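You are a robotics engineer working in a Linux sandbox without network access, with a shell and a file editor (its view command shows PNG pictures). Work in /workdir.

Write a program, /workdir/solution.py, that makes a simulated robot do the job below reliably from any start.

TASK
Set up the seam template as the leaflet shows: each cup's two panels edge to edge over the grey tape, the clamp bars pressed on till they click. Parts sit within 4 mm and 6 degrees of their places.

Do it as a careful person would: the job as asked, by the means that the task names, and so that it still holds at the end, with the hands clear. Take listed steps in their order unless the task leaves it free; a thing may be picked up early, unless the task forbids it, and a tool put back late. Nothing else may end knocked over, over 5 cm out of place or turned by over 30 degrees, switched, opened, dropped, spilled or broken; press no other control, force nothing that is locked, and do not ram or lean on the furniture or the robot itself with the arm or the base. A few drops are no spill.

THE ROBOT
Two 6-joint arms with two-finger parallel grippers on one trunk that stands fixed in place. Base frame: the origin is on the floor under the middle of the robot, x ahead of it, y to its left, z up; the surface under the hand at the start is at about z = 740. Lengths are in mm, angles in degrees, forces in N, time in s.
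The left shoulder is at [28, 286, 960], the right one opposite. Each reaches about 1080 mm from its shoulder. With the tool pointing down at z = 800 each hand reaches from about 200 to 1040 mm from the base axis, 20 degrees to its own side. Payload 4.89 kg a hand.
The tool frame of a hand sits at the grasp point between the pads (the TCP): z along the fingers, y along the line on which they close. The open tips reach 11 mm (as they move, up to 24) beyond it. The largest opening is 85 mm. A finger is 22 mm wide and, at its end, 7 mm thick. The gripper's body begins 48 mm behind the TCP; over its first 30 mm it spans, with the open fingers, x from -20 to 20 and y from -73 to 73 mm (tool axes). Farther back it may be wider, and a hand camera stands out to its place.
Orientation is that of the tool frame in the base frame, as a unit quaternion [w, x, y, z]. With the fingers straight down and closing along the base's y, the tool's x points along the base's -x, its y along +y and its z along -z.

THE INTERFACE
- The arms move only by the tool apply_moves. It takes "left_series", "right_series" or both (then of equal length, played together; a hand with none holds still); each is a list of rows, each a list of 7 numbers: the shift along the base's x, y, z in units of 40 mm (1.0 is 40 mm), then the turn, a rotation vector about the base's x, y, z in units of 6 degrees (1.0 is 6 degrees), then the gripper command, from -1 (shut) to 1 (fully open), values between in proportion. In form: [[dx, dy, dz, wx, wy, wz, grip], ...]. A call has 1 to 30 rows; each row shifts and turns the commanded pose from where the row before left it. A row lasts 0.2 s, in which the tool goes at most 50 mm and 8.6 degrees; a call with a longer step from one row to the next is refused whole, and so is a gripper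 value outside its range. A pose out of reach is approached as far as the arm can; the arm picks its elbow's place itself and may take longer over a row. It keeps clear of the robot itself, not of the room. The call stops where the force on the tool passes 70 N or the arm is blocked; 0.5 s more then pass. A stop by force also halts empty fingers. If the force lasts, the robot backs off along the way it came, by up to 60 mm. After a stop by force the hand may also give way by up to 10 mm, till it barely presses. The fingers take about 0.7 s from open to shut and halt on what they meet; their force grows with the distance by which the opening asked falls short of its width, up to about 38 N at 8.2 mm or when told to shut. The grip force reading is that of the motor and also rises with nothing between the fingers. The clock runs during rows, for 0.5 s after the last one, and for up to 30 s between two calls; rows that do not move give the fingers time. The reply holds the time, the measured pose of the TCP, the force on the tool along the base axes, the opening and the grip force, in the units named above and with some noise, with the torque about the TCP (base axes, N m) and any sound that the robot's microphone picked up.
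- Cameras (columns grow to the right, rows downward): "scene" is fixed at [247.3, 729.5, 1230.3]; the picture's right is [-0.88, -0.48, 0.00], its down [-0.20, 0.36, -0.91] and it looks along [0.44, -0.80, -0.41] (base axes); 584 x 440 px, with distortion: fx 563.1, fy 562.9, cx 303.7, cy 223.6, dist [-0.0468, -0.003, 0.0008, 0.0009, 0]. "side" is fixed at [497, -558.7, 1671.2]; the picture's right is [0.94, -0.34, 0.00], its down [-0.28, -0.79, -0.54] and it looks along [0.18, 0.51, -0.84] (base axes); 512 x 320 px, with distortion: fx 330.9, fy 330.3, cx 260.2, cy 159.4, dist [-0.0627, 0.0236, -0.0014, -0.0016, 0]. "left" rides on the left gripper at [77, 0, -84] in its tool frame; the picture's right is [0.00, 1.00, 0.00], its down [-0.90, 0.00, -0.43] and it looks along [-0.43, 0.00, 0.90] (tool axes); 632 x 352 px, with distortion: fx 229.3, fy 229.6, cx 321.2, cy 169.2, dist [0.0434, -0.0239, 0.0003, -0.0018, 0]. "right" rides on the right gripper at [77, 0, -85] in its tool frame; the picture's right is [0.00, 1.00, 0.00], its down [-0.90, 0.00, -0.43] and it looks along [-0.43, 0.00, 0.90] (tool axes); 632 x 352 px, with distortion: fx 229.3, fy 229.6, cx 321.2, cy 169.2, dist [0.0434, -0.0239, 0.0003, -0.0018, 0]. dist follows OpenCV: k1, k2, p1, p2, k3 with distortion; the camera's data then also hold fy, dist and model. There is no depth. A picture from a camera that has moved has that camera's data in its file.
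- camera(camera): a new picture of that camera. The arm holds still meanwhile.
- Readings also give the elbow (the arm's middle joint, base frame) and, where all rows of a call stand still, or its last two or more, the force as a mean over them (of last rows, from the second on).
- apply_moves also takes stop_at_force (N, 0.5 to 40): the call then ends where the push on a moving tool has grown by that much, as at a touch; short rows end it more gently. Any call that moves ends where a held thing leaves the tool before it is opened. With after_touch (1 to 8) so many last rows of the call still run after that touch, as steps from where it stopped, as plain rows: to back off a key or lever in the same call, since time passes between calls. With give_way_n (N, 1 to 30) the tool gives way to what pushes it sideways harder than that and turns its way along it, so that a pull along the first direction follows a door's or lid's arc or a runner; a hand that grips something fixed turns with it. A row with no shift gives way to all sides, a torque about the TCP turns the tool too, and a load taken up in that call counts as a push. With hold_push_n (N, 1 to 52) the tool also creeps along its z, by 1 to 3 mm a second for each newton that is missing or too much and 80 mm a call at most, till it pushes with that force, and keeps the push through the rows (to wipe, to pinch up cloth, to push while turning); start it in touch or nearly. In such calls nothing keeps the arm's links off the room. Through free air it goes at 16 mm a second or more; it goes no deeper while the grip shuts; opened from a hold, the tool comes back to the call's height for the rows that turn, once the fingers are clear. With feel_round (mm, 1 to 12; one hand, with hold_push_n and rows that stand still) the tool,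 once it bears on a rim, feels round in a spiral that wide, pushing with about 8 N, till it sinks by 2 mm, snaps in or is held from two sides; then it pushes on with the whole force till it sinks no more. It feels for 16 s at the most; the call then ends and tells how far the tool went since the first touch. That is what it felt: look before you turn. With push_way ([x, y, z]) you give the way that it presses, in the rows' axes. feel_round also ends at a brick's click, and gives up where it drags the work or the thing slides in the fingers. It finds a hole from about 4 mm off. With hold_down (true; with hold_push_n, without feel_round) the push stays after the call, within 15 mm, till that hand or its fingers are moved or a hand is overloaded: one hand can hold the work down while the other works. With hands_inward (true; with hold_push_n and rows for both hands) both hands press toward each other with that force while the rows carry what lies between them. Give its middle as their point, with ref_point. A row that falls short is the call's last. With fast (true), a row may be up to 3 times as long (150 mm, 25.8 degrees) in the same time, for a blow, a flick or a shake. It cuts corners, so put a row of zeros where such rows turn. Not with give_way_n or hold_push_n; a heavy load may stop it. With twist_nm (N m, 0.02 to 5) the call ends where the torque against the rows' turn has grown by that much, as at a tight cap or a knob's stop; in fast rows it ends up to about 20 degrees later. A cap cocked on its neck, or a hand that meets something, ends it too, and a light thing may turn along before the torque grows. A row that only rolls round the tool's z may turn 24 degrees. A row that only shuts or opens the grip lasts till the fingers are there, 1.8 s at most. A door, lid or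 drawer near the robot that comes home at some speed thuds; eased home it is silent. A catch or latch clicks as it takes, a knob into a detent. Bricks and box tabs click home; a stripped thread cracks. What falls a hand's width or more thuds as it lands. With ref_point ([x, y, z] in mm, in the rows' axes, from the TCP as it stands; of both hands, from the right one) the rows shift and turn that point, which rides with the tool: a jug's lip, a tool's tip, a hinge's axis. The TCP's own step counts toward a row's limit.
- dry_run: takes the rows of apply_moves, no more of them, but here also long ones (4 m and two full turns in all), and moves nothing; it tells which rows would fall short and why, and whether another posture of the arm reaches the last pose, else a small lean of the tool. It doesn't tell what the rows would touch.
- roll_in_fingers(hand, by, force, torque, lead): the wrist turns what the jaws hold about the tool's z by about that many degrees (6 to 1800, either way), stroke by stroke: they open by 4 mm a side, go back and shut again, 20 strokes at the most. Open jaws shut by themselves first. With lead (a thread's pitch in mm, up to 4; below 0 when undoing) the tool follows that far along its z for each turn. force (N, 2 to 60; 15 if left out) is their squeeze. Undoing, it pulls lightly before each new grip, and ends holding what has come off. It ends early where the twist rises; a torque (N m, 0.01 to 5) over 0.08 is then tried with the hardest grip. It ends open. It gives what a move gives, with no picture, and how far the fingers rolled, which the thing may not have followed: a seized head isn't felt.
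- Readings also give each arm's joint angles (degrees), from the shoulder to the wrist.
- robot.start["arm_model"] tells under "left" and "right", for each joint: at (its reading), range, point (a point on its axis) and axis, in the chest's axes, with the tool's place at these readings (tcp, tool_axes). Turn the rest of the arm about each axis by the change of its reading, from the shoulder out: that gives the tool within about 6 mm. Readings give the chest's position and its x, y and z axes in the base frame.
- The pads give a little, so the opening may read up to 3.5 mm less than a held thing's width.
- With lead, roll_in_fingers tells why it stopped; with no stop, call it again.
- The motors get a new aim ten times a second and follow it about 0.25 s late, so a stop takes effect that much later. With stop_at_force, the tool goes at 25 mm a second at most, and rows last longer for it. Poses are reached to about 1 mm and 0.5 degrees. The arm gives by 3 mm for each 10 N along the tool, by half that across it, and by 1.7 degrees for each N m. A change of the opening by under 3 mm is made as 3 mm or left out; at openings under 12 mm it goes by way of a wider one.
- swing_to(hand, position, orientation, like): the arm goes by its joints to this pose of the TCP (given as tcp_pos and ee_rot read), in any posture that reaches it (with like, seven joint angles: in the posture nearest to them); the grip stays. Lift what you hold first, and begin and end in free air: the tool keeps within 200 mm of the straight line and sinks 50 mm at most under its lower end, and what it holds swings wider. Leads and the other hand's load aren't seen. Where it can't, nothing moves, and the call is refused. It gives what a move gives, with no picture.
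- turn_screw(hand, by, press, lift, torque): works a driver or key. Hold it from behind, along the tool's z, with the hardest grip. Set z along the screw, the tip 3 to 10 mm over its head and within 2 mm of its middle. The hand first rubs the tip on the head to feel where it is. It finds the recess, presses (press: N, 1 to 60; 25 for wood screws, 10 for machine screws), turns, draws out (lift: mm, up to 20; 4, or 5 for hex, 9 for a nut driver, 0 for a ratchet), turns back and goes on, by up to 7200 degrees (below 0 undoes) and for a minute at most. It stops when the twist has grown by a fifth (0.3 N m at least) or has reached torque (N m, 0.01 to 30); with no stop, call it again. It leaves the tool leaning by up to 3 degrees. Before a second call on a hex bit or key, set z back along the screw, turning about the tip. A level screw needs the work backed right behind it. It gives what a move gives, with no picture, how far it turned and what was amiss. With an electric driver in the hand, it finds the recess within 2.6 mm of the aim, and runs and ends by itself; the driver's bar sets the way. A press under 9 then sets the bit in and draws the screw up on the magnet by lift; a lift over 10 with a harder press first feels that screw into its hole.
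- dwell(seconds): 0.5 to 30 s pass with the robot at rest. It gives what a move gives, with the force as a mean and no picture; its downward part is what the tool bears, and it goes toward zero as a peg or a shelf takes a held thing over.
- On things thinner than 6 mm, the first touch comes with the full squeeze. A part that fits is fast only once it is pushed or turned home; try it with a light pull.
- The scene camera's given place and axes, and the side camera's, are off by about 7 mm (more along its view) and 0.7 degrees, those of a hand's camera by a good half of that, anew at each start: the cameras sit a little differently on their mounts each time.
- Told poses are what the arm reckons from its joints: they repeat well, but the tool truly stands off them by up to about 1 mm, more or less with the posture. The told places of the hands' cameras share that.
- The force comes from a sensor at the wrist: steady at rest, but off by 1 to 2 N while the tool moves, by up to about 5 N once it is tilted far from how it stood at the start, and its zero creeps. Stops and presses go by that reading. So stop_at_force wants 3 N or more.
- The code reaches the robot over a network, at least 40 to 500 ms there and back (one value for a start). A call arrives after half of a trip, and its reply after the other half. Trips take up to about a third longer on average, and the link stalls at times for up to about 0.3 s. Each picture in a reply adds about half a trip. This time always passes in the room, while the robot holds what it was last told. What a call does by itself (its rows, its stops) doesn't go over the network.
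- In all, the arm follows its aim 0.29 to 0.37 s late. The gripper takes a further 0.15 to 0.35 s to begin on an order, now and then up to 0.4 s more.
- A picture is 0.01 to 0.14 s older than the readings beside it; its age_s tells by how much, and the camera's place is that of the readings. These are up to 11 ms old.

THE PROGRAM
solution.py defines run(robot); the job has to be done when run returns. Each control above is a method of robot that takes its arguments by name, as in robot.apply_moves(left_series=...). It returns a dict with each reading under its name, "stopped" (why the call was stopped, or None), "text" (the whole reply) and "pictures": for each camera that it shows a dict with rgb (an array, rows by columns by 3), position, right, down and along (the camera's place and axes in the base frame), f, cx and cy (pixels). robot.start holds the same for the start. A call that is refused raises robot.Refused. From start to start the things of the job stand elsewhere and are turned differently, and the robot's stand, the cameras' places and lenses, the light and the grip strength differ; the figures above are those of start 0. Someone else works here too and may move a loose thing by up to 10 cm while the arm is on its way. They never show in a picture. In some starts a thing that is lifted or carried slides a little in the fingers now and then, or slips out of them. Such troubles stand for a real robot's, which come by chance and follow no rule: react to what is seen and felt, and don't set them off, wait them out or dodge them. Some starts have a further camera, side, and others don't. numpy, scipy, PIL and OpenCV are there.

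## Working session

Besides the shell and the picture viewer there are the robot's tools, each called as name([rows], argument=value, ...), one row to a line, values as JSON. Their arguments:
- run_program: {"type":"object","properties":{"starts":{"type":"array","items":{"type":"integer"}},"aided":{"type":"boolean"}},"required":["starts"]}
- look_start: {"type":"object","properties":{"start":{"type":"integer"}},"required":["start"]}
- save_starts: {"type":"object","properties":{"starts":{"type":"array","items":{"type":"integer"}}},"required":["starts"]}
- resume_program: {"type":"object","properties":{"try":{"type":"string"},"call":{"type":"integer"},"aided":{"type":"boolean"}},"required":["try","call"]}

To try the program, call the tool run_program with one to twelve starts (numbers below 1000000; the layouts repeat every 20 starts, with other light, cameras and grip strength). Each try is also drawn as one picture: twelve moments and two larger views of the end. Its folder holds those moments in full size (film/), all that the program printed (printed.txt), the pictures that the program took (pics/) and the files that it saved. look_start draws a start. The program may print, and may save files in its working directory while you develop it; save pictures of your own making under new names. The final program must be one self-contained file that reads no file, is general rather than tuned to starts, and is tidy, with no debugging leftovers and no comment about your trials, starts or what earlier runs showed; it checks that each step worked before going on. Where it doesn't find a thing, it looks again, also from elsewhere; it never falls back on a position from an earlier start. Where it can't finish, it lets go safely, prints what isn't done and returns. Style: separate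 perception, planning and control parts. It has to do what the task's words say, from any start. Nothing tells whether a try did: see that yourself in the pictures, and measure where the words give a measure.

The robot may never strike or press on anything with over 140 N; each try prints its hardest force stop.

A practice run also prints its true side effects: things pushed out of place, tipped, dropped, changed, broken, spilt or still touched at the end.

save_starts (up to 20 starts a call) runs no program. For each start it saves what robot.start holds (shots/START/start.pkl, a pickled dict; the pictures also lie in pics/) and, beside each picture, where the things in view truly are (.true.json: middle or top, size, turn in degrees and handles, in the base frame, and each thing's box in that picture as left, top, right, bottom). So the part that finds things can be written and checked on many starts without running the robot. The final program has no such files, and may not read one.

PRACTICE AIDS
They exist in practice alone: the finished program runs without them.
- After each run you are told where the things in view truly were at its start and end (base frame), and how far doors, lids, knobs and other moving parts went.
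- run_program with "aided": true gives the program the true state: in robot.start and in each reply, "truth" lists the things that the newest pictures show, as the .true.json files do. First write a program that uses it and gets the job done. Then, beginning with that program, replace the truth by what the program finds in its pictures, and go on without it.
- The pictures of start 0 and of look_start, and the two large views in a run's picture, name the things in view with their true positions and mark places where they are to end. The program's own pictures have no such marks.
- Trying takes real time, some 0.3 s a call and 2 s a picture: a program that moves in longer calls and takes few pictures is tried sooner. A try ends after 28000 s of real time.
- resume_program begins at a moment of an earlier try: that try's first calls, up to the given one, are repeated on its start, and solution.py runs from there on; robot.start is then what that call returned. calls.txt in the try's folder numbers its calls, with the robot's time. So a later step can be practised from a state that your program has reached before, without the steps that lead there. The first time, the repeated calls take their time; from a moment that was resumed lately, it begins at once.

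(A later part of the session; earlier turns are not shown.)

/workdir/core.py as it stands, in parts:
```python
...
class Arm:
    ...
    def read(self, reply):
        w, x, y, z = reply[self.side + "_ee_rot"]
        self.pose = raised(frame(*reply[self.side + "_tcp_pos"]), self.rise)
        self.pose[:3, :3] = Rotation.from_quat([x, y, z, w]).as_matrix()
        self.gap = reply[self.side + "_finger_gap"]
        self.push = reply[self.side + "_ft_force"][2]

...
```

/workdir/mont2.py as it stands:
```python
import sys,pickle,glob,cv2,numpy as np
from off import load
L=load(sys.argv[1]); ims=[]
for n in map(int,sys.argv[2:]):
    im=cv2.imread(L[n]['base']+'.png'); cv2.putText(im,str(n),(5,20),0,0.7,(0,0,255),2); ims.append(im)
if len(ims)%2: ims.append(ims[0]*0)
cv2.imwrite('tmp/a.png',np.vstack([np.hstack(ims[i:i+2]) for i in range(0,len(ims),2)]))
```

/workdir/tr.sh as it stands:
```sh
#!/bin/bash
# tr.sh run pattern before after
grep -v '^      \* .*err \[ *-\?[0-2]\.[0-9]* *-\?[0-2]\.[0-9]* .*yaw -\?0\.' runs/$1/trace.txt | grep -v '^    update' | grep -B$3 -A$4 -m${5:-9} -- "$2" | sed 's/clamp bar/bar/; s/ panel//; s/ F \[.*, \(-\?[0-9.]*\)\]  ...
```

run_program(starts=[70,71,72,73,74,75,76,77], aided=true)

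```text
start 70: the program ran to its end; ended at 1098 s after 467 calls; force stops 0; side effects: none; picture: runs/027_start70/film.png
truly, at the start (base frame, mm): wide cup panel middle [795.0, 275.0, 758.0], turned -90.0 degrees; slim cup panel middle [795.0, -365.0, 758.0], turned -90.0 degrees; wide cup panel middle [795.0, 375.0, 758.0], turned -90.0 degrees; slim cup panel middle [640.0, -315.0, 758.0], turned -90.0 degrees; wide cup panel middle [640.0, 325.0, 758.0], turned -90.0 degrees; slim cup panel middle [795.0, -265.0, 758.0], turned -90.0 degrees; clamp bar middle [662.0, 110.0, 757.0], turned 0.0 degrees; clamp bar middle [662.0, -100.0, 757.0], turned 0.0 degrees; clamp bar middle [620.0, 110.0, 757.0], turned 0.0 degrees; clamp bar middle [620.0, -100.0, 757.0], turned 0.0 degrees; clamp bar middle [578.0, 110.0, 757.0], turned 0.0 degrees; clamp bar middle [578.0, -100.0, 757.0], turned 0.0 degrees; seam template board middle [720.0, 5.0, 748.0], turned -90.0 degrees; seam template middle [785.0, 5.0, 759.0], turned -90.0 degrees
truly, at the end (base frame, mm): wide cup panel middle [785.0, 163.0, 758.0], turned -90.0 degrees; slim cup panel middle [786.0, 115.0, 758.0], turned -90.0 degrees; wide cup panel middle [786.0, 34.0, 758.0], turned -90.0 degrees; slim cup panel middle [785.0, -14.0, 758.0], turned -90.0 degrees; wide cup panel middle [785.0, -97.0, 758.0], turned -90.0 degrees; slim cup panel middle [785.0, -145.0, 758.0], turned -90.0 degrees; clamp bar middle [785.0, -147.0, 771.0], turned 90.0 degrees; clamp bar middle [785.0, -17.0, 771.0], turned 90.0 degrees; clamp bar middle [785.0, 113.0, 771.0], turned 90.0 degrees; clamp bar middle [785.0, -103.0, 771.0], turned 90.0 degrees; clamp bar middle [785.0, 157.0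, 771.0], turned 90.0 degrees; clamp bar middle [785.0, 27.0, 771.0], turned 90.0 degrees
1 Trying again: the fingers did not close on the clamp bar.
1 The template is set up.
drops 4
calls 467 pictures 85 robot s 1097.4 real s 688 cpu 56

start 71: the program ran to its end; ended at 1353 s after 602 calls; force stops 0; side effects: none; picture: runs/027_start71/film.png
truly, at the start (base frame, mm): wide cup panel middle [795.0, 375.0, 758.0], turned -90.0 degrees; slim cup panel middle [795.0, -265.0, 758.0], turned -90.0 degrees; wide cup panel middle [795.0, 475.0, 758.0], turned -90.0 degrees; slim cup panel middle [640.0, -215.0, 758.0], turned -90.0 degrees; wide cup panel middle [640.0, 425.0, 758.0], turned -90.0 degrees; slim cup panel middle [795.0, -165.0, 758.0], turned -90.0 degrees; clamp bar middle [662.0, 210.0, 757.0], turned 0.0 degrees; clamp bar middle [662.0, 0.0, 757.0], turned 0.0 degrees; clamp bar middle [630.0, 299.0, 757.0], turned -2.0 degrees; clamp bar middle [620.0, 0.0, 757.0], turned 0.0 degrees; clamp bar middle [573.0, 241.0, 757.0], turned 173.0 degrees; clamp bar middle [586.0, 0.0, 757.0], turned -4.0 degrees; seam template board middle [720.0, 105.0, 748.0], turned -90.0 degrees; seam template middle [785.0, 105.0, 759.0], turned -90.0 degrees
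truly, at the end (base frame, mm): wide cup panel middle [785.0, 263.0, 758.0], turned -90.0 degrees; slim cup panel middle [786.0, 215.0, 758.0], turned -90.0 degrees; wide cup panel middle [785.0, 132.0, 758.0], turned -90.0 degrees; slim cup panel middle [785.0, 85.0, 758.0], turned -90.0 degrees; wide cup panel middle [786.0, 2.0, 758.0], turned -88.0 degrees; slim cup panel middle [785.0, -46.0, 758.0], turned -89.0 degrees; clamp bar middle [785.0, 127.0, 771.0], turned 90.0 degrees; clamp bar middle [785.0, -47.0, 771.0], turned 90.0 degrees; clamp bar middle [785.0, 213.0, 771.0], turned -90.0 degrees; clamp bar middle [785.0, -3.0, 771.0], turned 90.0 degrees; clamp bar middle [785.0, 257.0, 771.0], turned 90.0 degrees; clamp bar middle [785.0, 83.0, 771.0], turned -90.0 degrees; seam template board middle [720.0, 105.0, 748.0], turned -90.0 degrees
2 Trying again: the fingers did not close on the black wide panel.
1 Trying again: the push was blocked.
1 Trying again: the fingers did not close on the beige wide panel.
1 The template is set up.
drops 6
calls 602 pictures 124 robot s 1353.3 real s 895 cpu 98

start 72: the program ran to its end; ended at 1064 s after 550 calls; force stops 0; side effects: none; picture: runs/027_start72/film.png
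truly, at the start (base frame, mm): wide cup panel middle [695.0, 275.0, 758.0], turned -90.0 degrees; slim cup panel middle [695.0, -365.0, 758.0], turned -90.0 degrees; wide cup panel middle [695.0, 375.0, 758.0], turned -90.0 degrees; slim cup panel middle [540.0, -315.0, 758.0], turned -90.0 degrees; wide cup panel middle [540.0, 325.0, 758.0], turned -90.0 degrees; slim cup panel middle [695.0, -265.0, 758.0], turned -90.0 degrees; clamp bar middle [506.0, 265.0, 757.0], turned 93.0 degrees; clamp bar middle [562.0, -100.0, 757.0], turned 0.0 degrees; clamp bar middle [544.0, 144.0, 757.0], turned -162.0 degrees; clamp bar middle [520.0, -100.0, 757.0], turned 0.0 degrees; clamp bar middle [478.0, 110.0, 757.0], turned 0.0 degrees; clamp bar middle [478.0, -100.0, 757.0], turned 0.0 degrees; seam template board middle [620.0, 5.0, 748.0], turned -90.0 degrees; seam template middle [685.0, 5.0, 759.0], turned -90.0 degrees
truly, at the end (base frame, mm): wide cup panel middle [685.0, 164.0, 758.0], turned -90.0 degrees; slim cup panel middle [686.0, 116.0, 758.0], turned -90.0 degrees; wide cup panel middle [685.0, 33.0, 758.0], turned -90.0 degrees; slim cup panel middle [685.0, -14.0, 758.0], turned -90.0 degrees; wide cup panel middle [686.0, -98.0, 758.0], turned -90.0 degrees; slim cup panel middle [685.0, -145.0, 758.0], turned -90.0 degrees; clamp bar middle [685.0, 157.0, 771.0], turned 90.0 degrees; clamp bar middle [685.0, -103.0, 771.0], turned 90.0 degrees; clamp bar middle [685.0, -147.0, 771.0], turned 90.0 degrees; clamp bar middle [685.0, -17.0, 771.0], turned 90.0 degrees; clamp bar middle [685.0, 113.0, 771.0], turned 90.0 degrees; clamp bar middle [685.0, 27.0, 771.0], turned 90.0 degrees
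1 Trying again: the fingers did not close on the pink wide panel.
2 Trying again: the push was blocked.
1 Trying again: the pink wide panel can't be got at.
1 The template is set up.
drops 7
calls 550 pictures 111 robot s 1064.3 real s 698 cpu 72

start 73: the program ran to its end; ended at 901 s after 429 calls; force stops 0; side effects: none; picture: runs/027_start73/film.png
truly, at the start (base frame, mm): wide cup panel middle [795.0, 275.0, 758.0], turned -90.0 degrees; slim cup panel middle [795.0, -365.0, 758.0], turned -90.0 degrees; wide cup panel middle [795.0, 375.0, 758.0], turned -90.0 degrees; slim cup panel middle [640.0, -315.0, 758.0], turned -90.0 degrees; wide cup panel middle [640.0, 325.0, 758.0], turned -90.0 degrees; slim cup panel middle [795.0, -265.0, 758.0], turned -90.0 degrees; clamp bar middle [662.0, 110.0, 757.0], turned 0.0 degrees; clamp bar middle [662.0, -100.0, 757.0], turned 0.0 degrees; clamp bar middle [620.0, 110.0, 757.0], turned 0.0 degrees; clamp bar middle [620.0, -100.0, 757.0], turned 0.0 degrees; clamp bar middle [578.0, 110.0, 757.0], turned 0.0 degrees; clamp bar middle [578.0, -100.0, 757.0], turned 0.0 degrees; seam template board middle [720.0, 5.0, 748.0], turned -90.0 degrees; seam template middle [785.0, 5.0, 759.0], turned -90.0 degrees
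truly, at the end (base frame, mm): wide cup panel middle [783.0, 163.0, 758.0], turned -90.0 degrees; slim cup panel middle [785.0, 115.0, 758.0], turned -90.0 degrees; wide cup panel middle [786.0, 33.0, 758.0], turned -90.0 degrees; slim cup panel middle [785.0, -15.0, 758.0], turned -90.0 degrees; wide cup panel middle [786.0, -97.0, 758.0], turned -90.0 degrees; slim cup panel middle [785.0, -144.0, 758.0], turned -90.0 degrees; clamp bar middle [785.0, -103.0, 771.0], turned -90.0 degrees; clamp bar middle [785.0, -17.0, 771.0], turned 90.0 degrees; clamp bar middle [785.0, 113.0, 771.0], turned 90.0 degrees; clamp bar middle [785.0, -147.0, 771.0], turned -90.0 degrees; clamp bar middle [785.0, 157.0, 771.0], turned 90.0 degrees; clamp bar middle [785.0, 27.0, 771.0], turned 90.0 degrees
1 The template is set up.
drops 7
calls 429 pictures 80 robot s 900.5 real s 598 cpu 55

start 74: the program ran to its end; ended at 1226 s after 516 calls; force stops 0; side effects: none; picture: runs/027_start74/film.png
truly, at the start (base frame, mm): wide cup panel middle [795.0, 375.0, 758.0], turned -90.0 degrees; slim cup panel middle [795.0, -265.0, 758.0], turned -90.0 degrees; wide cup panel middle [795.0, 475.0, 758.0], turned -90.0 degrees; slim cup panel middle [640.0, -215.0, 758.0], turned -90.0 degrees; wide cup panel middle [640.0, 425.0, 758.0], turned -90.0 degrees; slim cup panel middle [795.0, -165.0, 758.0], turned -90.0 degrees; clamp bar middle [662.0, 210.0, 757.0], turned 0.0 degrees; clamp bar middle [662.0, 0.0, 757.0], turned 0.0 degrees; clamp bar middle [620.0, 210.0, 757.0], turned 0.0 degrees; clamp bar middle [620.0, 0.0, 757.0], turned 0.0 degrees; clamp bar middle [566.0, 284.0, 757.0], turned 173.0 degrees; clamp bar middle [545.0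, -47.0, 754.0], turned 12.0 degrees; seam template board middle [720.0, 105.0, 748.0], turned -90.0 degrees; seam template middle [785.0, 105.0, 759.0], turned -90.0 degrees
truly, at the end (base frame, mm): wide cup panel middle [785.0, 265.0, 758.0], turned -89.0 degrees; slim cup panel middle [786.0, 217.0, 758.0], turned -89.0 degrees; wide cup panel middle [785.0, 131.0, 758.0], turned -90.0 degrees; slim cup panel middle [785.0, 84.0, 758.0], turned -90.0 degrees; wide cup panel middle [786.0, 2.0, 758.0], turned -90.0 degrees; slim cup panel middle [785.0, -46.0, 758.0], turned -90.0 degrees; clamp bar middle [785.0, 127.0, 771.0], turned 90.0 degrees; clamp bar middle [785.0, -47.0, 771.0], turned 90.0 degrees; clamp bar middle [785.0, 213.0, 771.0], turned 90.0 degrees; clamp bar middle [785.0, 83.0, 771.0], turned 90.0 degrees; clamp bar middle [785.0, 257.0, 771.0], turned 90.0 degrees; clamp bar middle [785.0, -3.0, 771.0], turned 90.0 degrees; seam template board middle [720.0, 105.0, 748.0], turned -90.0 degrees
1 The template is set up.
drops 7
calls 516 pictures 102 robot s 1226.1 real s 743 cpu 68

start 75: the program ran to its end; ended at 938 s after 441 calls; force stops 0; side effects: none; picture: runs/027_start75/film.png
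truly, at the start (base frame, mm): wide cup panel middle [795.0, 275.0, 758.0], turned -90.0 degrees; slim cup panel middle [795.0, -365.0, 758.0], turned -90.0 degrees; wide cup panel middle [795.0, 375.0, 758.0], turned -90.0 degrees; slim cup panel middle [640.0, -315.0, 758.0], turned -90.0 degrees; wide cup panel middle [640.0, 325.0, 758.0], turned -90.0 degrees; slim cup panel middle [795.0, -265.0, 758.0], turned -90.0 degrees; clamp bar middle [662.0, 110.0, 757.0], turned 0.0 degrees; clamp bar middle [662.0, -100.0, 757.0], turned 0.0 degrees; clamp bar middle [620.0, 110.0, 757.0], turned 0.0 degrees; clamp bar middle [620.0, -100.0, 757.0], turned 0.0 degrees; clamp bar middle [578.0, 110.0, 757.0], turned 0.0 degrees; clamp bar middle [578.0, -100.0, 757.0], turned 0.0 degrees; seam template board middle [720.0, 5.0, 748.0], turned -90.0 degrees; seam template middle [785.0, 5.0, 759.0], turned -90.0 degrees
truly, at the end (base frame, mm): wide cup panel middle [784.0, 162.0, 758.0], turned -90.0 degrees; slim cup panel middle [785.0, 114.0, 758.0], turned -90.0 degrees; wide cup panel middle [785.0, 33.0, 758.0], turned -90.0 degrees; slim cup panel middle [785.0, -15.0, 758.0], turned -90.0 degrees; wide cup panel middle [786.0, -97.0, 758.0], turned -89.0 degrees; slim cup panel middle [785.0, -144.0, 758.0], turned -89.0 degrees; clamp bar middle [785.0, -147.0, 771.0], turned -90.0 degrees; clamp bar middle [785.0, -103.0, 771.0], turned 90.0 degrees; clamp bar middle [785.0, 113.0, 771.0], turned 90.0 degrees; clamp bar middle [785.0, -17.0, 771.0], turned 90.0 degrees; clamp bar middle [785.0, 157.0, 771.0], turned 90.0 degrees; clamp bar middle [785.0, 27.0, 771.0], turned 90.0 degrees
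1 Trying again: the fingers did not close on the beige wide panel.
1 Trying again: the beige wide panel can't be got at.
1 The template is set up.
drops 5
calls 441 pictures 88 robot s 937.7 real s 607 cpu 58

start 76: the program ran to its end; ended at 1002 s after 537 calls; force stops 0; side effects: none; picture: runs/027_start76/film.png
truly, at the start (base frame, mm): wide cup panel middle [795.0, 275.0, 758.0], turned -90.0 degrees; slim cup panel middle [795.0, -365.0, 758.0], turned -90.0 degrees; wide cup panel middle [795.0, 375.0, 758.0], turned -90.0 degrees; slim cup panel middle [640.0, -315.0, 758.0], turned -90.0 degrees; wide cup panel middle [640.0, 325.0, 758.0], turned -90.0 degrees; slim cup panel middle [795.0, -265.0, 758.0], turned -90.0 degrees; clamp bar middle [662.0, 110.0, 757.0], turned 0.0 degrees; clamp bar middle [662.0, -100.0, 757.0], turned 0.0 degrees; clamp bar middle [623.0, 133.0, 757.0], turned -179.0 degrees; clamp bar middle [620.0, -100.0, 757.0], turned 0.0 degrees; clamp bar middle [578.0, 110.0, 757.0], turned 0.0 degrees; clamp bar middle [578.0, -100.0, 757.0], turned 0.0 degrees; seam template board middle [720.0, 5.0, 748.0], turned -90.0 degrees; seam template middle [785.0, 5.0, 759.0], turned -90.0 degrees; seam template leaflet middle [1002.0, 98.0, 873.0], turned -91.0 degrees
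truly, at the end (base frame, mm): wide cup panel middle [785.0, 163.0, 758.0], turned -90.0 degrees; slim cup panel middle [786.0, 115.0, 758.0], turned -90.0 degrees; wide cup panel middle [786.0, 33.0, 758.0], turned -90.0 degrees; slim cup panel middle [786.0, -15.0, 758.0], turned -90.0 degrees; wide cup panel middle [786.0, -97.0, 758.0], turned -90.0 degrees; slim cup panel middle [786.0, -145.0, 758.0], turned -90.0 degrees; clamp bar middle [785.0, -147.0, 771.0], turned 90.0 degrees; clamp bar middle [785.0, -103.0, 771.0], turned 90.0 degrees; clamp bar middle [785.0, 113.0, 771.0], turned -90.0 degrees; clamp bar middle [785.0, -17.0, 771.0], turned 90.0 degrees; clamp bar middle [785.0, 157.0, 771.0], turned 90.0 degrees; clamp bar middle [785.0, 27.0, 771.0], turned 90.0 degrees
1 Trying again: the fingers did not close on the black wide panel.
1 Trying again: the push was blocked.
1 Trying again: the fingers met something on the way to the beige wide panel.
1 The template is set up.
drops 7
calls 537 pictures 103 robot s 1002.0 real s 668 cpu 72

start 77: the program ran to its end; ended at 1172 s after 669 calls; force stops 0; side effects: none; picture: runs/027_start77/film.png
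truly, at the start (base frame, mm): wide cup panel middle [745.0, 225.0, 758.0], turned -90.0 degrees; slim cup panel middle [745.0, -415.0, 758.0], turned -90.0 degrees; wide cup panel middle [745.0, 325.0, 758.0], turned -90.0 degrees; slim cup panel middle [590.0, -365.0, 758.0], turned -90.0 degrees; wide cup panel middle [590.0, 275.0, 758.0], turned -90.0 degrees; slim cup panel middle [745.0, -315.0, 758.0], turned -90.0 degrees; clamp bar middle [612.0, 60.0, 757.0], turned 0.0 degrees; clamp bar middle [612.0, -150.0, 757.0], turned 0.0 degrees; clamp bar middle [570.0, 60.0, 757.0], turned 0.0 degrees; clamp bar middle [570.0, -150.0, 757.0], turned 0.0 degrees; clamp bar middle [528.0, 60.0, 757.0], turned 0.0 degrees; clamp bar middle [498.0, -226.0, 755.0], turned 168.0 degrees; seam template board middle [670.0, -45.0, 748.0], turned -90.0 degrees; seam template middle [735.0, -45.0, 759.0], turned -90.0 degrees
truly, at the end (base frame, mm): wide cup panel middle [734.0, 110.0, 758.0], turned -90.0 degrees; slim cup panel middle [740.0, -263.0, 750.0], turned -91.0 degrees; wide cup panel middle [735.0, -16.0, 758.0], turned -90.0 degrees; slim cup panel middle [735.0, -64.0, 758.0], turned -90.0 degrees; wide cup panel middle [735.0, -149.0, 758.0], turned -90.0 degrees; slim cup panel middle [746.0, -325.0, 758.0], turned -89.0 degrees; clamp bar middle [612.0, 60.0, 757.0], turned 0.0 degrees; clamp bar middle [735.0, -67.0, 771.0], turned 90.0 degrees; clamp bar middle [570.0, 60.0, 757.0], turned 0.0 degrees; clamp bar middle [735.0, -23.0, 771.0], turned 90.0 degrees; clamp bar middle [528.0, 60.0, 757.0], turned 0.0 degrees; clamp bar middle [605.0, 200.0, 757.0], turned 90.0 degrees
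10 Trying again: the fingers did not close on the black slim panel.
8 Trying again: the fingers met something on the way to the black slim panel.
1 Trying again: the fingers did not close on the beige wide panel.
1 Trying again: the pink slim panel can't be got at.
1 Not done: laying the black panels, laying the pink panels, a bar on the black cup, a bar on the blac
drops 3
calls 669 pictures 177 robot s 1171.6 real s 791 cpu 122
```

```bash
cd /workdir && grep -E "^> |^Trying|DRAG|DROP|locate black slim|locate pink slim" runs/027_start77/trace.txt | sed 's/ panel//g' | cut -c1-175 | sed -n 5,75p
```

```text
> set_down
> inspect black
> fetch black slim [-1.0 115.0 0.0 | 0.0 t0.0]
> examine black slim
    locate black slim 1 [744.1 -393.9 756.0 | 0.0 t0.0] on T [8.8 -349.8 0.0 | -0.3 t0.0] sup 0.99/116 err [-0.9  0.6  0.5] yaw 0.0 tilt 0
  DROP black slim share 0.34 at [5.0 -191.7 27.2 | 0.2 t0.4]
Trying again: the black slim has left the fingers.
> recover
> inspect black
> fetch black slim [-1.0 115.0 0.0 | 0.0 t0.0]
> examine black slim
    locate black slim 1 [739.2 -237.6 757.7 | 2.3 t13.1] on T [4.5 -193.4 1.7 | 2.1 t13.1] sup 0.99/116 err [-1.  -0.1  0.5] yaw 0.3 tilt 12
    locate black slim 2 [739.1 -237.7 757.9 | 2.1 t13.3] on T [4.4 -193.5 1.9 | 2.0 t13.3] sup 0.99/221 err [-1.1 -0.2  0.6] yaw 0.1 tilt 12
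Trying again: the fingers did not close on the black slim.
> recover
> inspect black
> fetch black slim [-1.0 115.0 0.0 | 0.0 t0.0]
> clear_way black slim [-1.0 115.0 0.0 | 0.0 t0.0]
> examine black slim
    locate black slim 1 [739.1 -236.3 758.2 | 2.3 t14.3] on T [4.5 -192.1 2.2 | 2.1 t14.3] sup 0.99/116 err [-1.1  0.2  0.6] yaw 0.3 tilt 13
    locate black slim 2 [739.3 -236.3 757.7 | 2.2 t13.9] on T [4.7 -192.1 1.7 | 2.0 t13.9] sup 0.99/232 err [-1.   0.2  0.2] yaw 0.2 tilt 13
> examine black slim
    locate black slim 1 [738.9 -237.3 760.1 | 3.4 t16.4] on T [4.8 -192.8 4.1 | 3.3 t16.4] sup 0.96/116 err [-1.  -0.6  1.8] yaw 1.4 tilt 13
    locate black slim 2 [739.2 -236.1 756.0 | 2.0 t11.8] on T [5.1 -191.6 0.0 | 1.9 t11.8] sup 0.97/228 err [-1.   0.4 -0.7] yaw 0.0 tilt 13
Trying again: the fingers met something on the way to the black slim.
> recover
> inspect black
> fetch black slim [-1.0 115.0 0.0 | 0.0 t0.0]
> examine black slim
    locate black slim 1 [739.1 -237.2 759.4 | 3.2 t15.0] on T [4.9 -192.3 3.4 | 3.1 t15.0] sup 0.97/116 err [-0.9 -0.6  1.6] yaw 1.2 tilt 13
    locate black slim 2 [739.4 -236.2 755.8 | 2.0 t12.2] on T [5.2 -191.3 -0.2 | 1.9 t12.2] sup 0.97/229 err [-0.9  0.3 -1.1] yaw 0.0 tilt 13
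Trying again: the fingers met something on the way to the black slim.
> recover
> inspect black
> fetch black slim [-1.0 115.0 0.0 | 0.0 t0.0]
> examine black slim
    locate black slim 1 [738.7 -236.7 758.4 | 2.6 t14.2] on T [4.3 -192.3 2.4 | 2.5 t14.2] sup 0.98/116 err [-1.4 -0.1  0.8] yaw 0.6 tilt 13
    locate black slim 2 [739.2 -236.3 757.0 | 2.2 t13.2] on T [4.8 -192.0 1.0 | 2.1 t13.2] sup 0.99/215 err [-1.   0.2 -0.2] yaw 0.2 tilt 13
Trying again: the fingers met something on the way to the black slim.
> recover
> inspect black
> fetch black slim [-1.0 115.0 0.0 | 0.0 t0.0]
> examine black slim
    locate black slim 1 [738.8 -236.4 757.6 | 2.4 t13.1] on T [4.4 -192.0 1.6 | 2.3 t13.1] sup 0.98/116 err [-1.4  0.1  0.4] yaw 0.4 tilt 13
    locate black slim 2 [738.9 -236.3 757.2 | 2.2 t13.1] on T [4.6 -191.9 1.2 | 2.1 t13.1] sup 0.99/215 err [-1.2  0.2 -0.1] yaw 0.2 tilt 13
Trying again: the fingers met something on the way to the black slim.
> recover
> inspect black
> fetch black slim [-1.0 115.0 0.0 | 0.0 t0.0]
> examine black slim
    locate black slim 1 [739.2 -236.7 758.8 | 2.8 t14.2] on T [4.7 -192.7 2.8 | 2.7 t14.2] sup 0.96/116 err [-0.8 -0.2  1.2] yaw 0.8 tilt 13
    locate black slim 2 [739.3 -236.3 757.3 | 2.2 t13.1] on T [4.8 -192.3 1.3 | 2.1 t13.1] sup 0.97/225 err [-0.9  0.2  0.1] yaw 0.2 tilt 13
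Trying again: the fingers met something on the way to the black slim.
> recover
> inspect black
> fetch black slim [-1.0 115.0 0.0 | 0.0 t0.0]
> examine black slim
    locate black slim 1 [739.1 -236.4 757.6 | 2.5 t13.8] on T [4.5 -191.9 1.6 | 2.4 t13.8] sup 0.98/116 err [-1.   0.1  0.2] yaw 0.5 tilt 13
    locate black slim 2 [739.3 -236.2 756.8 | 2.2 t13.2] on T [4.7 -191.7 0.8 | 2.1 t13.2] sup 0.99/220 err [-0.9  0.2 -0.4] yaw 0.2 tilt 13
Trying again: the fingers met something on the way to the black slim.
> recover
> inspect black
> fetch black slim [-1.0 115.0 0.0 | 0.0 t0.0]
> examine black slim
    locate black slim 1 [739.2 -236.9 758.7 | 3.0 t14.3] on T [4.8 -192.4 2.7 | 2.9 t14.3] sup 0.98/116 err [-0.8 -0.4  1. ] yaw 1.0 tilt 13
    locate black slim 2 [739.3 -236.3 756.4 | 2.1 t12.6] on T [4.9 -191.7 0.4 | 2.0 t12.6] sup 0.97/225 err [-0.9  0.2 -0.6] yaw 0.1 tilt 13
Trying again: the fingers met something on the way to the black slim.
> recover
> inspect black
> fetch black slim [-1.0 115.0 0.0 | 0.0 t0.0]
> examine black slim
```

```bash
cd /workdir && ./tr.sh 027_start77 "did not close on the black slim" 12 0 1; echo ...; ./tr.sh 027_start77 "met something on the way to the black slim" 8 0 2; echo; grep -E "^> (slide|fetch|clear)|^Trying|DRAG" runs/027_start77/trace.txt | sed 's/ panel//g; s/Trying again: the fingers//' | cut -c1-150 | grep -v "^> fetch black slim" | uniq -c | sed -n 1,60p; grep -m3 -A0 "picture right" runs/027_start77/trace.txt | head -0; python - <<'EOF'
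import re
t=open('/workdir/runs/027_start77/trace.txt').read()
print([re.findall(r'#(\d+) picture',t[:m.start()])[-2:] for m in re.finditer('Trying again: the fingers',t)])
EOF
```

```text
> examine black slim
  #65 163s r n11 g- [751.3, -271.3, 818.4] Fz -0.5 gap 47.1   
  #66 picture right
    locate black slim 1 [739.2 -237.6 757.7 | 2.3 t13.1] on T [4.5 -193.4 1.7 | 2.1 t13.1] sup 0.99/116 err [-1.  -0.1  0.5] yaw 0.3 tilt 12
  #67 165s r n5 g- [750.4, -226.7, 856.6] Fz -0.8 gap 47.1   
  #68 picture right
    locate black slim 2 [739.1 -237.7 757.9 | 2.1 t13.3] on T [4.4 -193.5 1.9 | 2.0 t13.3] sup 0.99/221 err [-1.1 -0.2  0.6] yaw 0.1 tilt 12
  #69 168s r n5 g- [751.1, -271.6, 818.6] Fz 0.1 gap 47.1   
  #70 169s r n4 g- [753.4, -270.2, 808.3] Fz -0.2 gap 47.1   
  #71 172s r n8 g6.0 [752.2, -262.7, 778.9] Fz 1.0 gap 47.1   
  #72 173s r n6 g3.5 [752.3, -262.0, 777.4] Fz 0.4 gap 46.7  TOUCH 
  #73 175s r n3 g- [752.3, -263.3, 779.2] Fz 3.2 gap 36.1   
Trying again: the fingers did not close on the black slim.
...
  #86 picture right
    locate black slim 1 [738.9 -237.3 760.1 | 3.4 t16.4] on T [4.8 -192.8 4.1 | 3.3 t16.4] sup 0.96/116 err [-1.  -0.6  1.8] yaw 1.4 tilt 13
  #87 196s r n5 g- [763.3, -228.3, 859.0] Fz -0.6 gap 47.1   
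  #88 picture right
    locate black slim 2 [739.2 -236.1 756.0 | 2.0 t11.8] on T [5.1 -191.6 0.0 | 1.9 t11.8] sup 0.97/228 err [-1.   0.4 -0.7] yaw 0.0 tilt 13
  #89 198s r n5 g- [763.8, -271.4, 817.1] Fz -0.1 gap 47.1   
  #90 200s r n4 g- [764.1, -267.1, 808.3] Fz -0.4 gap 47.1   
  #91 202s r n8 g6.0 [764.1, -260.7, 779.1] Fz 0.2 gap 46.7  TOUCH 
Trying again: the fingers met something on the way to the black slim.
--
    locate black slim 1 [739.1 -237.2 759.4 | 3.2 t15.0] on T [4.9 -192.3 3.4 | 3.1 t15.0] sup 0.97/116 err [-0.9 -0.6  1.6] yaw 1.2 tilt 13
  #100 216s r n5 g- [762.1, -225.4, 857.9] Fz -0.1 gap 46.7   
  #101 picture right
    locate black slim 2 [739.4 -236.2 755.8 | 2.0 t12.2] on T [5.2 -191.3 -0.2 | 1.9 t12.2] sup 0.97/229 err [-0.9  0.3 -1.1] yaw 0.0 tilt 13
  #102 219s r n5 g- [763.6, -268.8, 818.4] Fz -0.4 gap 46.7   
  #103 220s r n4 g- [763.7, -267.3, 807.3] Fz -0.4 gap 46.7   
  #104 223s r n8 g6.0 [764.0, -261.0, 779.1] Fz 3.2 gap 47.1   
  #105 224s r n7 g3.5 [764.1, -260.8, 779.0] Fz 0.4 gap 46.7  TOUCH 
Trying again: the fingers met something on the way to the black slim.

      1 > fetch black wide [0.0 128.0 0.0 | 0.0 t0.0]
      1 Trying again: the black slim has left the fingers.
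      1  did not close on the black slim.
      1 > clear_way black slim [-1.0 115.0 0.0 | 0.0 t0.0]
      8  met something on the way to the black slim.
      1 > fetch beige wide [0.0 -2.0 0.0 | 0.0 t0.0]
      1 Trying again: the beige wide has left the fingers.
      1 > fetch beige wide [0.0 -2.0 0.0 | 0.0 t0.0]
      1  did not close on the beige wide.
      1 > fetch beige wide [0.0 -2.0 0.0 | 0.0 t0.0]
      2 > clear_way beige wide [0.0 -2.0 0.0 | 0.0 t0.0]
      1 > slide beige wide [4.6 219.1 -7.6 | -1.9 t11.1]
      1   DRAG drag beige wide [4.6 211.1 -9.2 | -1.9 t11.1] goal [4.6 219.1 -7.6 | -1.9 t11.1] got [5.3 215.1 -8.5 | -0.7 t11.5]
      1 > fetch beige slim [-1.0 -15.0 0.0 | 0.0 t0.0]
      1 > fetch pink wide [0.0 -132.0 0.0 | 0.0 t0.0]
      1 > fetch pink slim [-1.0 -145.0 0.0 | 0.0 t0.0]
      3 > clear_way pink slim [-1.0 -145.0 0.0 | 0.0 t0.0]
      1 > slide black slim [4.7 -200.0 -8.0 | 2.0 t0.0]
      1   DRAG push black slim [4.7 -192.0 1.2 | 2.0 t13.5] goal [4.7 -200.0 -8.0 | 2.0 t0.0] got [0.9 -195.5 -4.8 | -0.3 t8.3]
      1 > clear_way pink slim [-1.0 -145.0 0.0 | 0.0 t0.0]
      1 > slide black slim [-7.1 -195.5 -8.0 | -0.3 t0.0]
      1   DRAG push black slim [0.9 -195.5 -4.8 | -0.3 t8.3] goal [-7.1 -195.5 -8.0 | -0.3 t0.0] got [-1.2 -195.3 -0.0 | -0.1 t0.0]
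      1 > clear_way pink slim [-1.0 -145.0 0.0 | 0.0 t0.0]
      1 > slide pink slim [8.6 -280.4 -8.0 | -0.1 t0.0]
      1   DRAG drag pink slim [8.6 -240.4 -0.0 | -0.1 t0.0] goal [8.6 -280.4 -8.0 | -0.1 t0.0] got [9.5 -259.8 -0.0 | 0.5 t0.0]
      1 > clear_way pink slim [-1.0 -145.0 0.0 | 0.0 t0.0]
      1 > slide black slim [-6.7 -201.0 -8.0 | -0.2 t0.0]
      1   DRAG push black slim [-1.0 -195.4 -0.0 | -0.2 t0.0] goal [-6.7 -201.0 -8.0 | -0.2 t0.0] got [-0.7 -195.4 -0.0 | 0.0 t0.0]
      1 Trying again: the pink slim can't be got at.
      1 > fetch pink slim [-1.0 -145.0 0.0 | 0.0 t0.0]
      3 > clear_way pink slim [-1.0 -145.0 0.0 | 0.0 t0.0]
      1 > slide black slim [5.3 -200.9 -8.0 | -0.1 t0.0]
      1   DRAG push black slim [-0.4 -195.2 -0.0 | -0.1 t0.0] goal [5.3 -200.9 -8.0 | -0.1 t0.0] got [-0.4 -195.4 -0.0 | 0.1 t0.0]
      1 > clear_way pink slim [-1.0 -145.0 0.0 | 0.0 t0.0]
      1  did not close on the black slim.
      1 > fetch pink slim [-1.0 -145.0 0.0 | 0.0 t0.0]
      3 > clear_way pink slim [-1.0 -145.0 0.0 | 0.0 t0.0]
      1  did not close on the black slim.
      1 > fetch pink slim [-1.0 -145.0 0.0 | 0.0 t0.0]
      3 > clear_way pink slim [-1.0 -145.0 0.0 | 0.0 t0.0]
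      1  did not close on the black slim.
      1 > fetch pink slim [-1.0 -145.0 0.0 | 0.0 t0.0]
      3 > clear_way pink slim [-1.0 -145.0 0.0 | 0.0 t0.0]
      1  did not close on the black slim.
      1 > fetch pink slim [-1.0 -145.0 0.0 | 0.0 t0.0]
      3 > clear_way pink slim [-1.0 -145.0 0.0 | 0.0 t0.0]
      1  did not close on the black slim.
      1 > fetch pink slim [-1.0 -145.0 0.0 | 0.0 t0.0]
      3 > clear_way pink slim [-1.0 -145.0 0.0 | 0.0 t0.0]
      1  did not close on the black slim.
      1 > fetch pink slim [-1.0 -145.0 0.0 | 0.0 t0.0]
      3 > clear_way pink slim [-1.0 -145.0 0.0 | 0.0 t0.0]
      1  did not close on the black slim.
      1 > fetch pink slim [-1.0 -145.0 0.0 | 0.0 t0.0]
      3 > clear_way pink slim [-1.0 -145.0 0.0 | 0.0 t0.0]
      1  did not close on the black slim.
      1 > fetch pink slim [-1.0 -145.0 0.0 | 0.0 t0.0]
      3 > clear_way pink slim [-1.0 -145.0 0.0 | 0.0 t0.0]
      1  did not close on the black slim.
      1 > fetch clamp bar [0.0 22.0 5.0 | 0.0 t0.0]
[['66', '68'], ['86', '88'], ['99', '101'], ['113', '115'], ['126', '128'], ['139', '141'], ['152', '154'], ['165', '167'], ['178', '180'], ['204', '206'], ['374', '376'], ['398', '400'], ['423', '425'], ['447', '449'], ['471', '473'], ['495', '497'], ['519', '521'], ['543', '545'], ['567', '569']]
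```

```bash
cd /workdir && python mont2.py 027_start77 66 68 86 88 374 376; ./tr.sh 027_start77 "DRAG push black slim" 14 0 2 | cut -c1-175
```

```text
  #308 572s r n6 g3.5 [744.5, -221.9, 782.8] Fz -0.7 gap 0.0   
  #309 575s r n9 g6.0 [744.0, -232.3, 782.7] Fz -1.0 gap 0.0   
  #310 576s r n4 g- [743.8, -220.4, 783.3] Fz -0.3 gap 0.0   
> examine black slim
  #311 578s r n5 g- [743.6, -220.3, 805.3] Fz -0.9 gap 0.0   
  #312 582s r n17 g- [742.9, -265.4, 818.0] Fz -0.9 gap 85.1   
  #313 picture right
    locate pink wide 1 [736.5 -172.5 752.2 | -0.4 t0.9] on T [2.0 -128.0 -3.8 | -0.6 t0.9] sup 1.00/82 err [ 0.7  4.  -3.6] yaw -0.4 tilt 0
      * 4 pink wide [735.0 -176.0 756.0 | -0.1 t0.0] -> [736.5 -172.5 752.2 | -0.4 t0.9] err [ 0.7  4.  -3.6] yaw -0.4 tilt 0
    locate black slim 1 [733.0 -242.2 767.5 | 2.3 t12.1] on T [-1.7 -197.8 11.5 | 2.2 t12.1] sup 0.86/116 err [-6.   0.2 18.2] yaw 3.3 tilt 0
  #314 585s r n5 g- [741.7, -220.1, 848.2] Fz -0.8 gap 85.1   
  #315 picture right
    locate black slim 2 [735.6 -240.0 751.2 | -0.1 t8.3] on T [0.9 -195.5 -4.8 | -0.3 t8.3] sup 0.71/232 err [-4.6  3.1  6.6] yaw 0.9 tilt 0
  #316 587s r n5 g- [742.9, -265.8, 818.0] Fz -1.0 gap 85.1   
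  DRAG push black slim [4.7 -192.0 1.2 | 2.0 t13.5] goal [4.7 -200.0 -8.0 | 2.0 t0.0] got [0.9 -195.5 -4.8 | -0.3 t8.3]
--
  #317 590s r n5 g- [806.3, -259.2, 806.0] Fz -0.6 gap 0.0   
  #318 592s r n6 g6.0 [805.6, -260.0, 783.4] Fz -0.6 gap 0.0   
  #319 594s r n6 g3.5 [805.8, -260.0, 779.7] Fz -0.5 gap 0.0   
  #320 597s r n9 g6.0 [794.6, -261.3, 779.4] Fz -0.7 gap 0.0   
  #321 598s r n4 g- [806.2, -259.6, 779.6] Fz -0.9 gap 0.0   
> examine black slim
  #322 600s r n6 g- [806.0, -259.6, 805.9] Fz -1.1 gap 0.0   
  #323 602s r n5 g- [731.6, -261.3, 817.7] Fz -1.1 gap 85.1   
  #324 picture right
    locate black slim 1 [732.0 -241.3 766.5 | 1.6 t10.3] on T [-2.8 -196.9 10.5 | 1.4 t10.3] sup 0.88/116 err [-7.2  1.1 17.7] yaw 2.6 tilt 0
  #325 604s r n5 g- [731.7, -215.5, 848.0] Fz -0.9 gap 85.1   
  #326 picture right
    locate black slim 2 [733.6 -239.7 756.0 | -0.0 t0.0] on T [-1.2 -195.3 -0.0 | -0.1 t0.0] sup 0.67/232 err [-6.4  2.8  8.5] yaw 1.0 tilt 0
  #327 607s r n5 g- [731.7, -261.9, 817.3] Fz -0.6 gap 85.1   
  DRAG push black slim [0.9 -195.5 -4.8 | -0.3 t8.3] goal [-7.1 -195.5 -8.0 | -0.3 t0.0] got [-1.2 -195.3 -0.0 | -0.1 t0.0]
```

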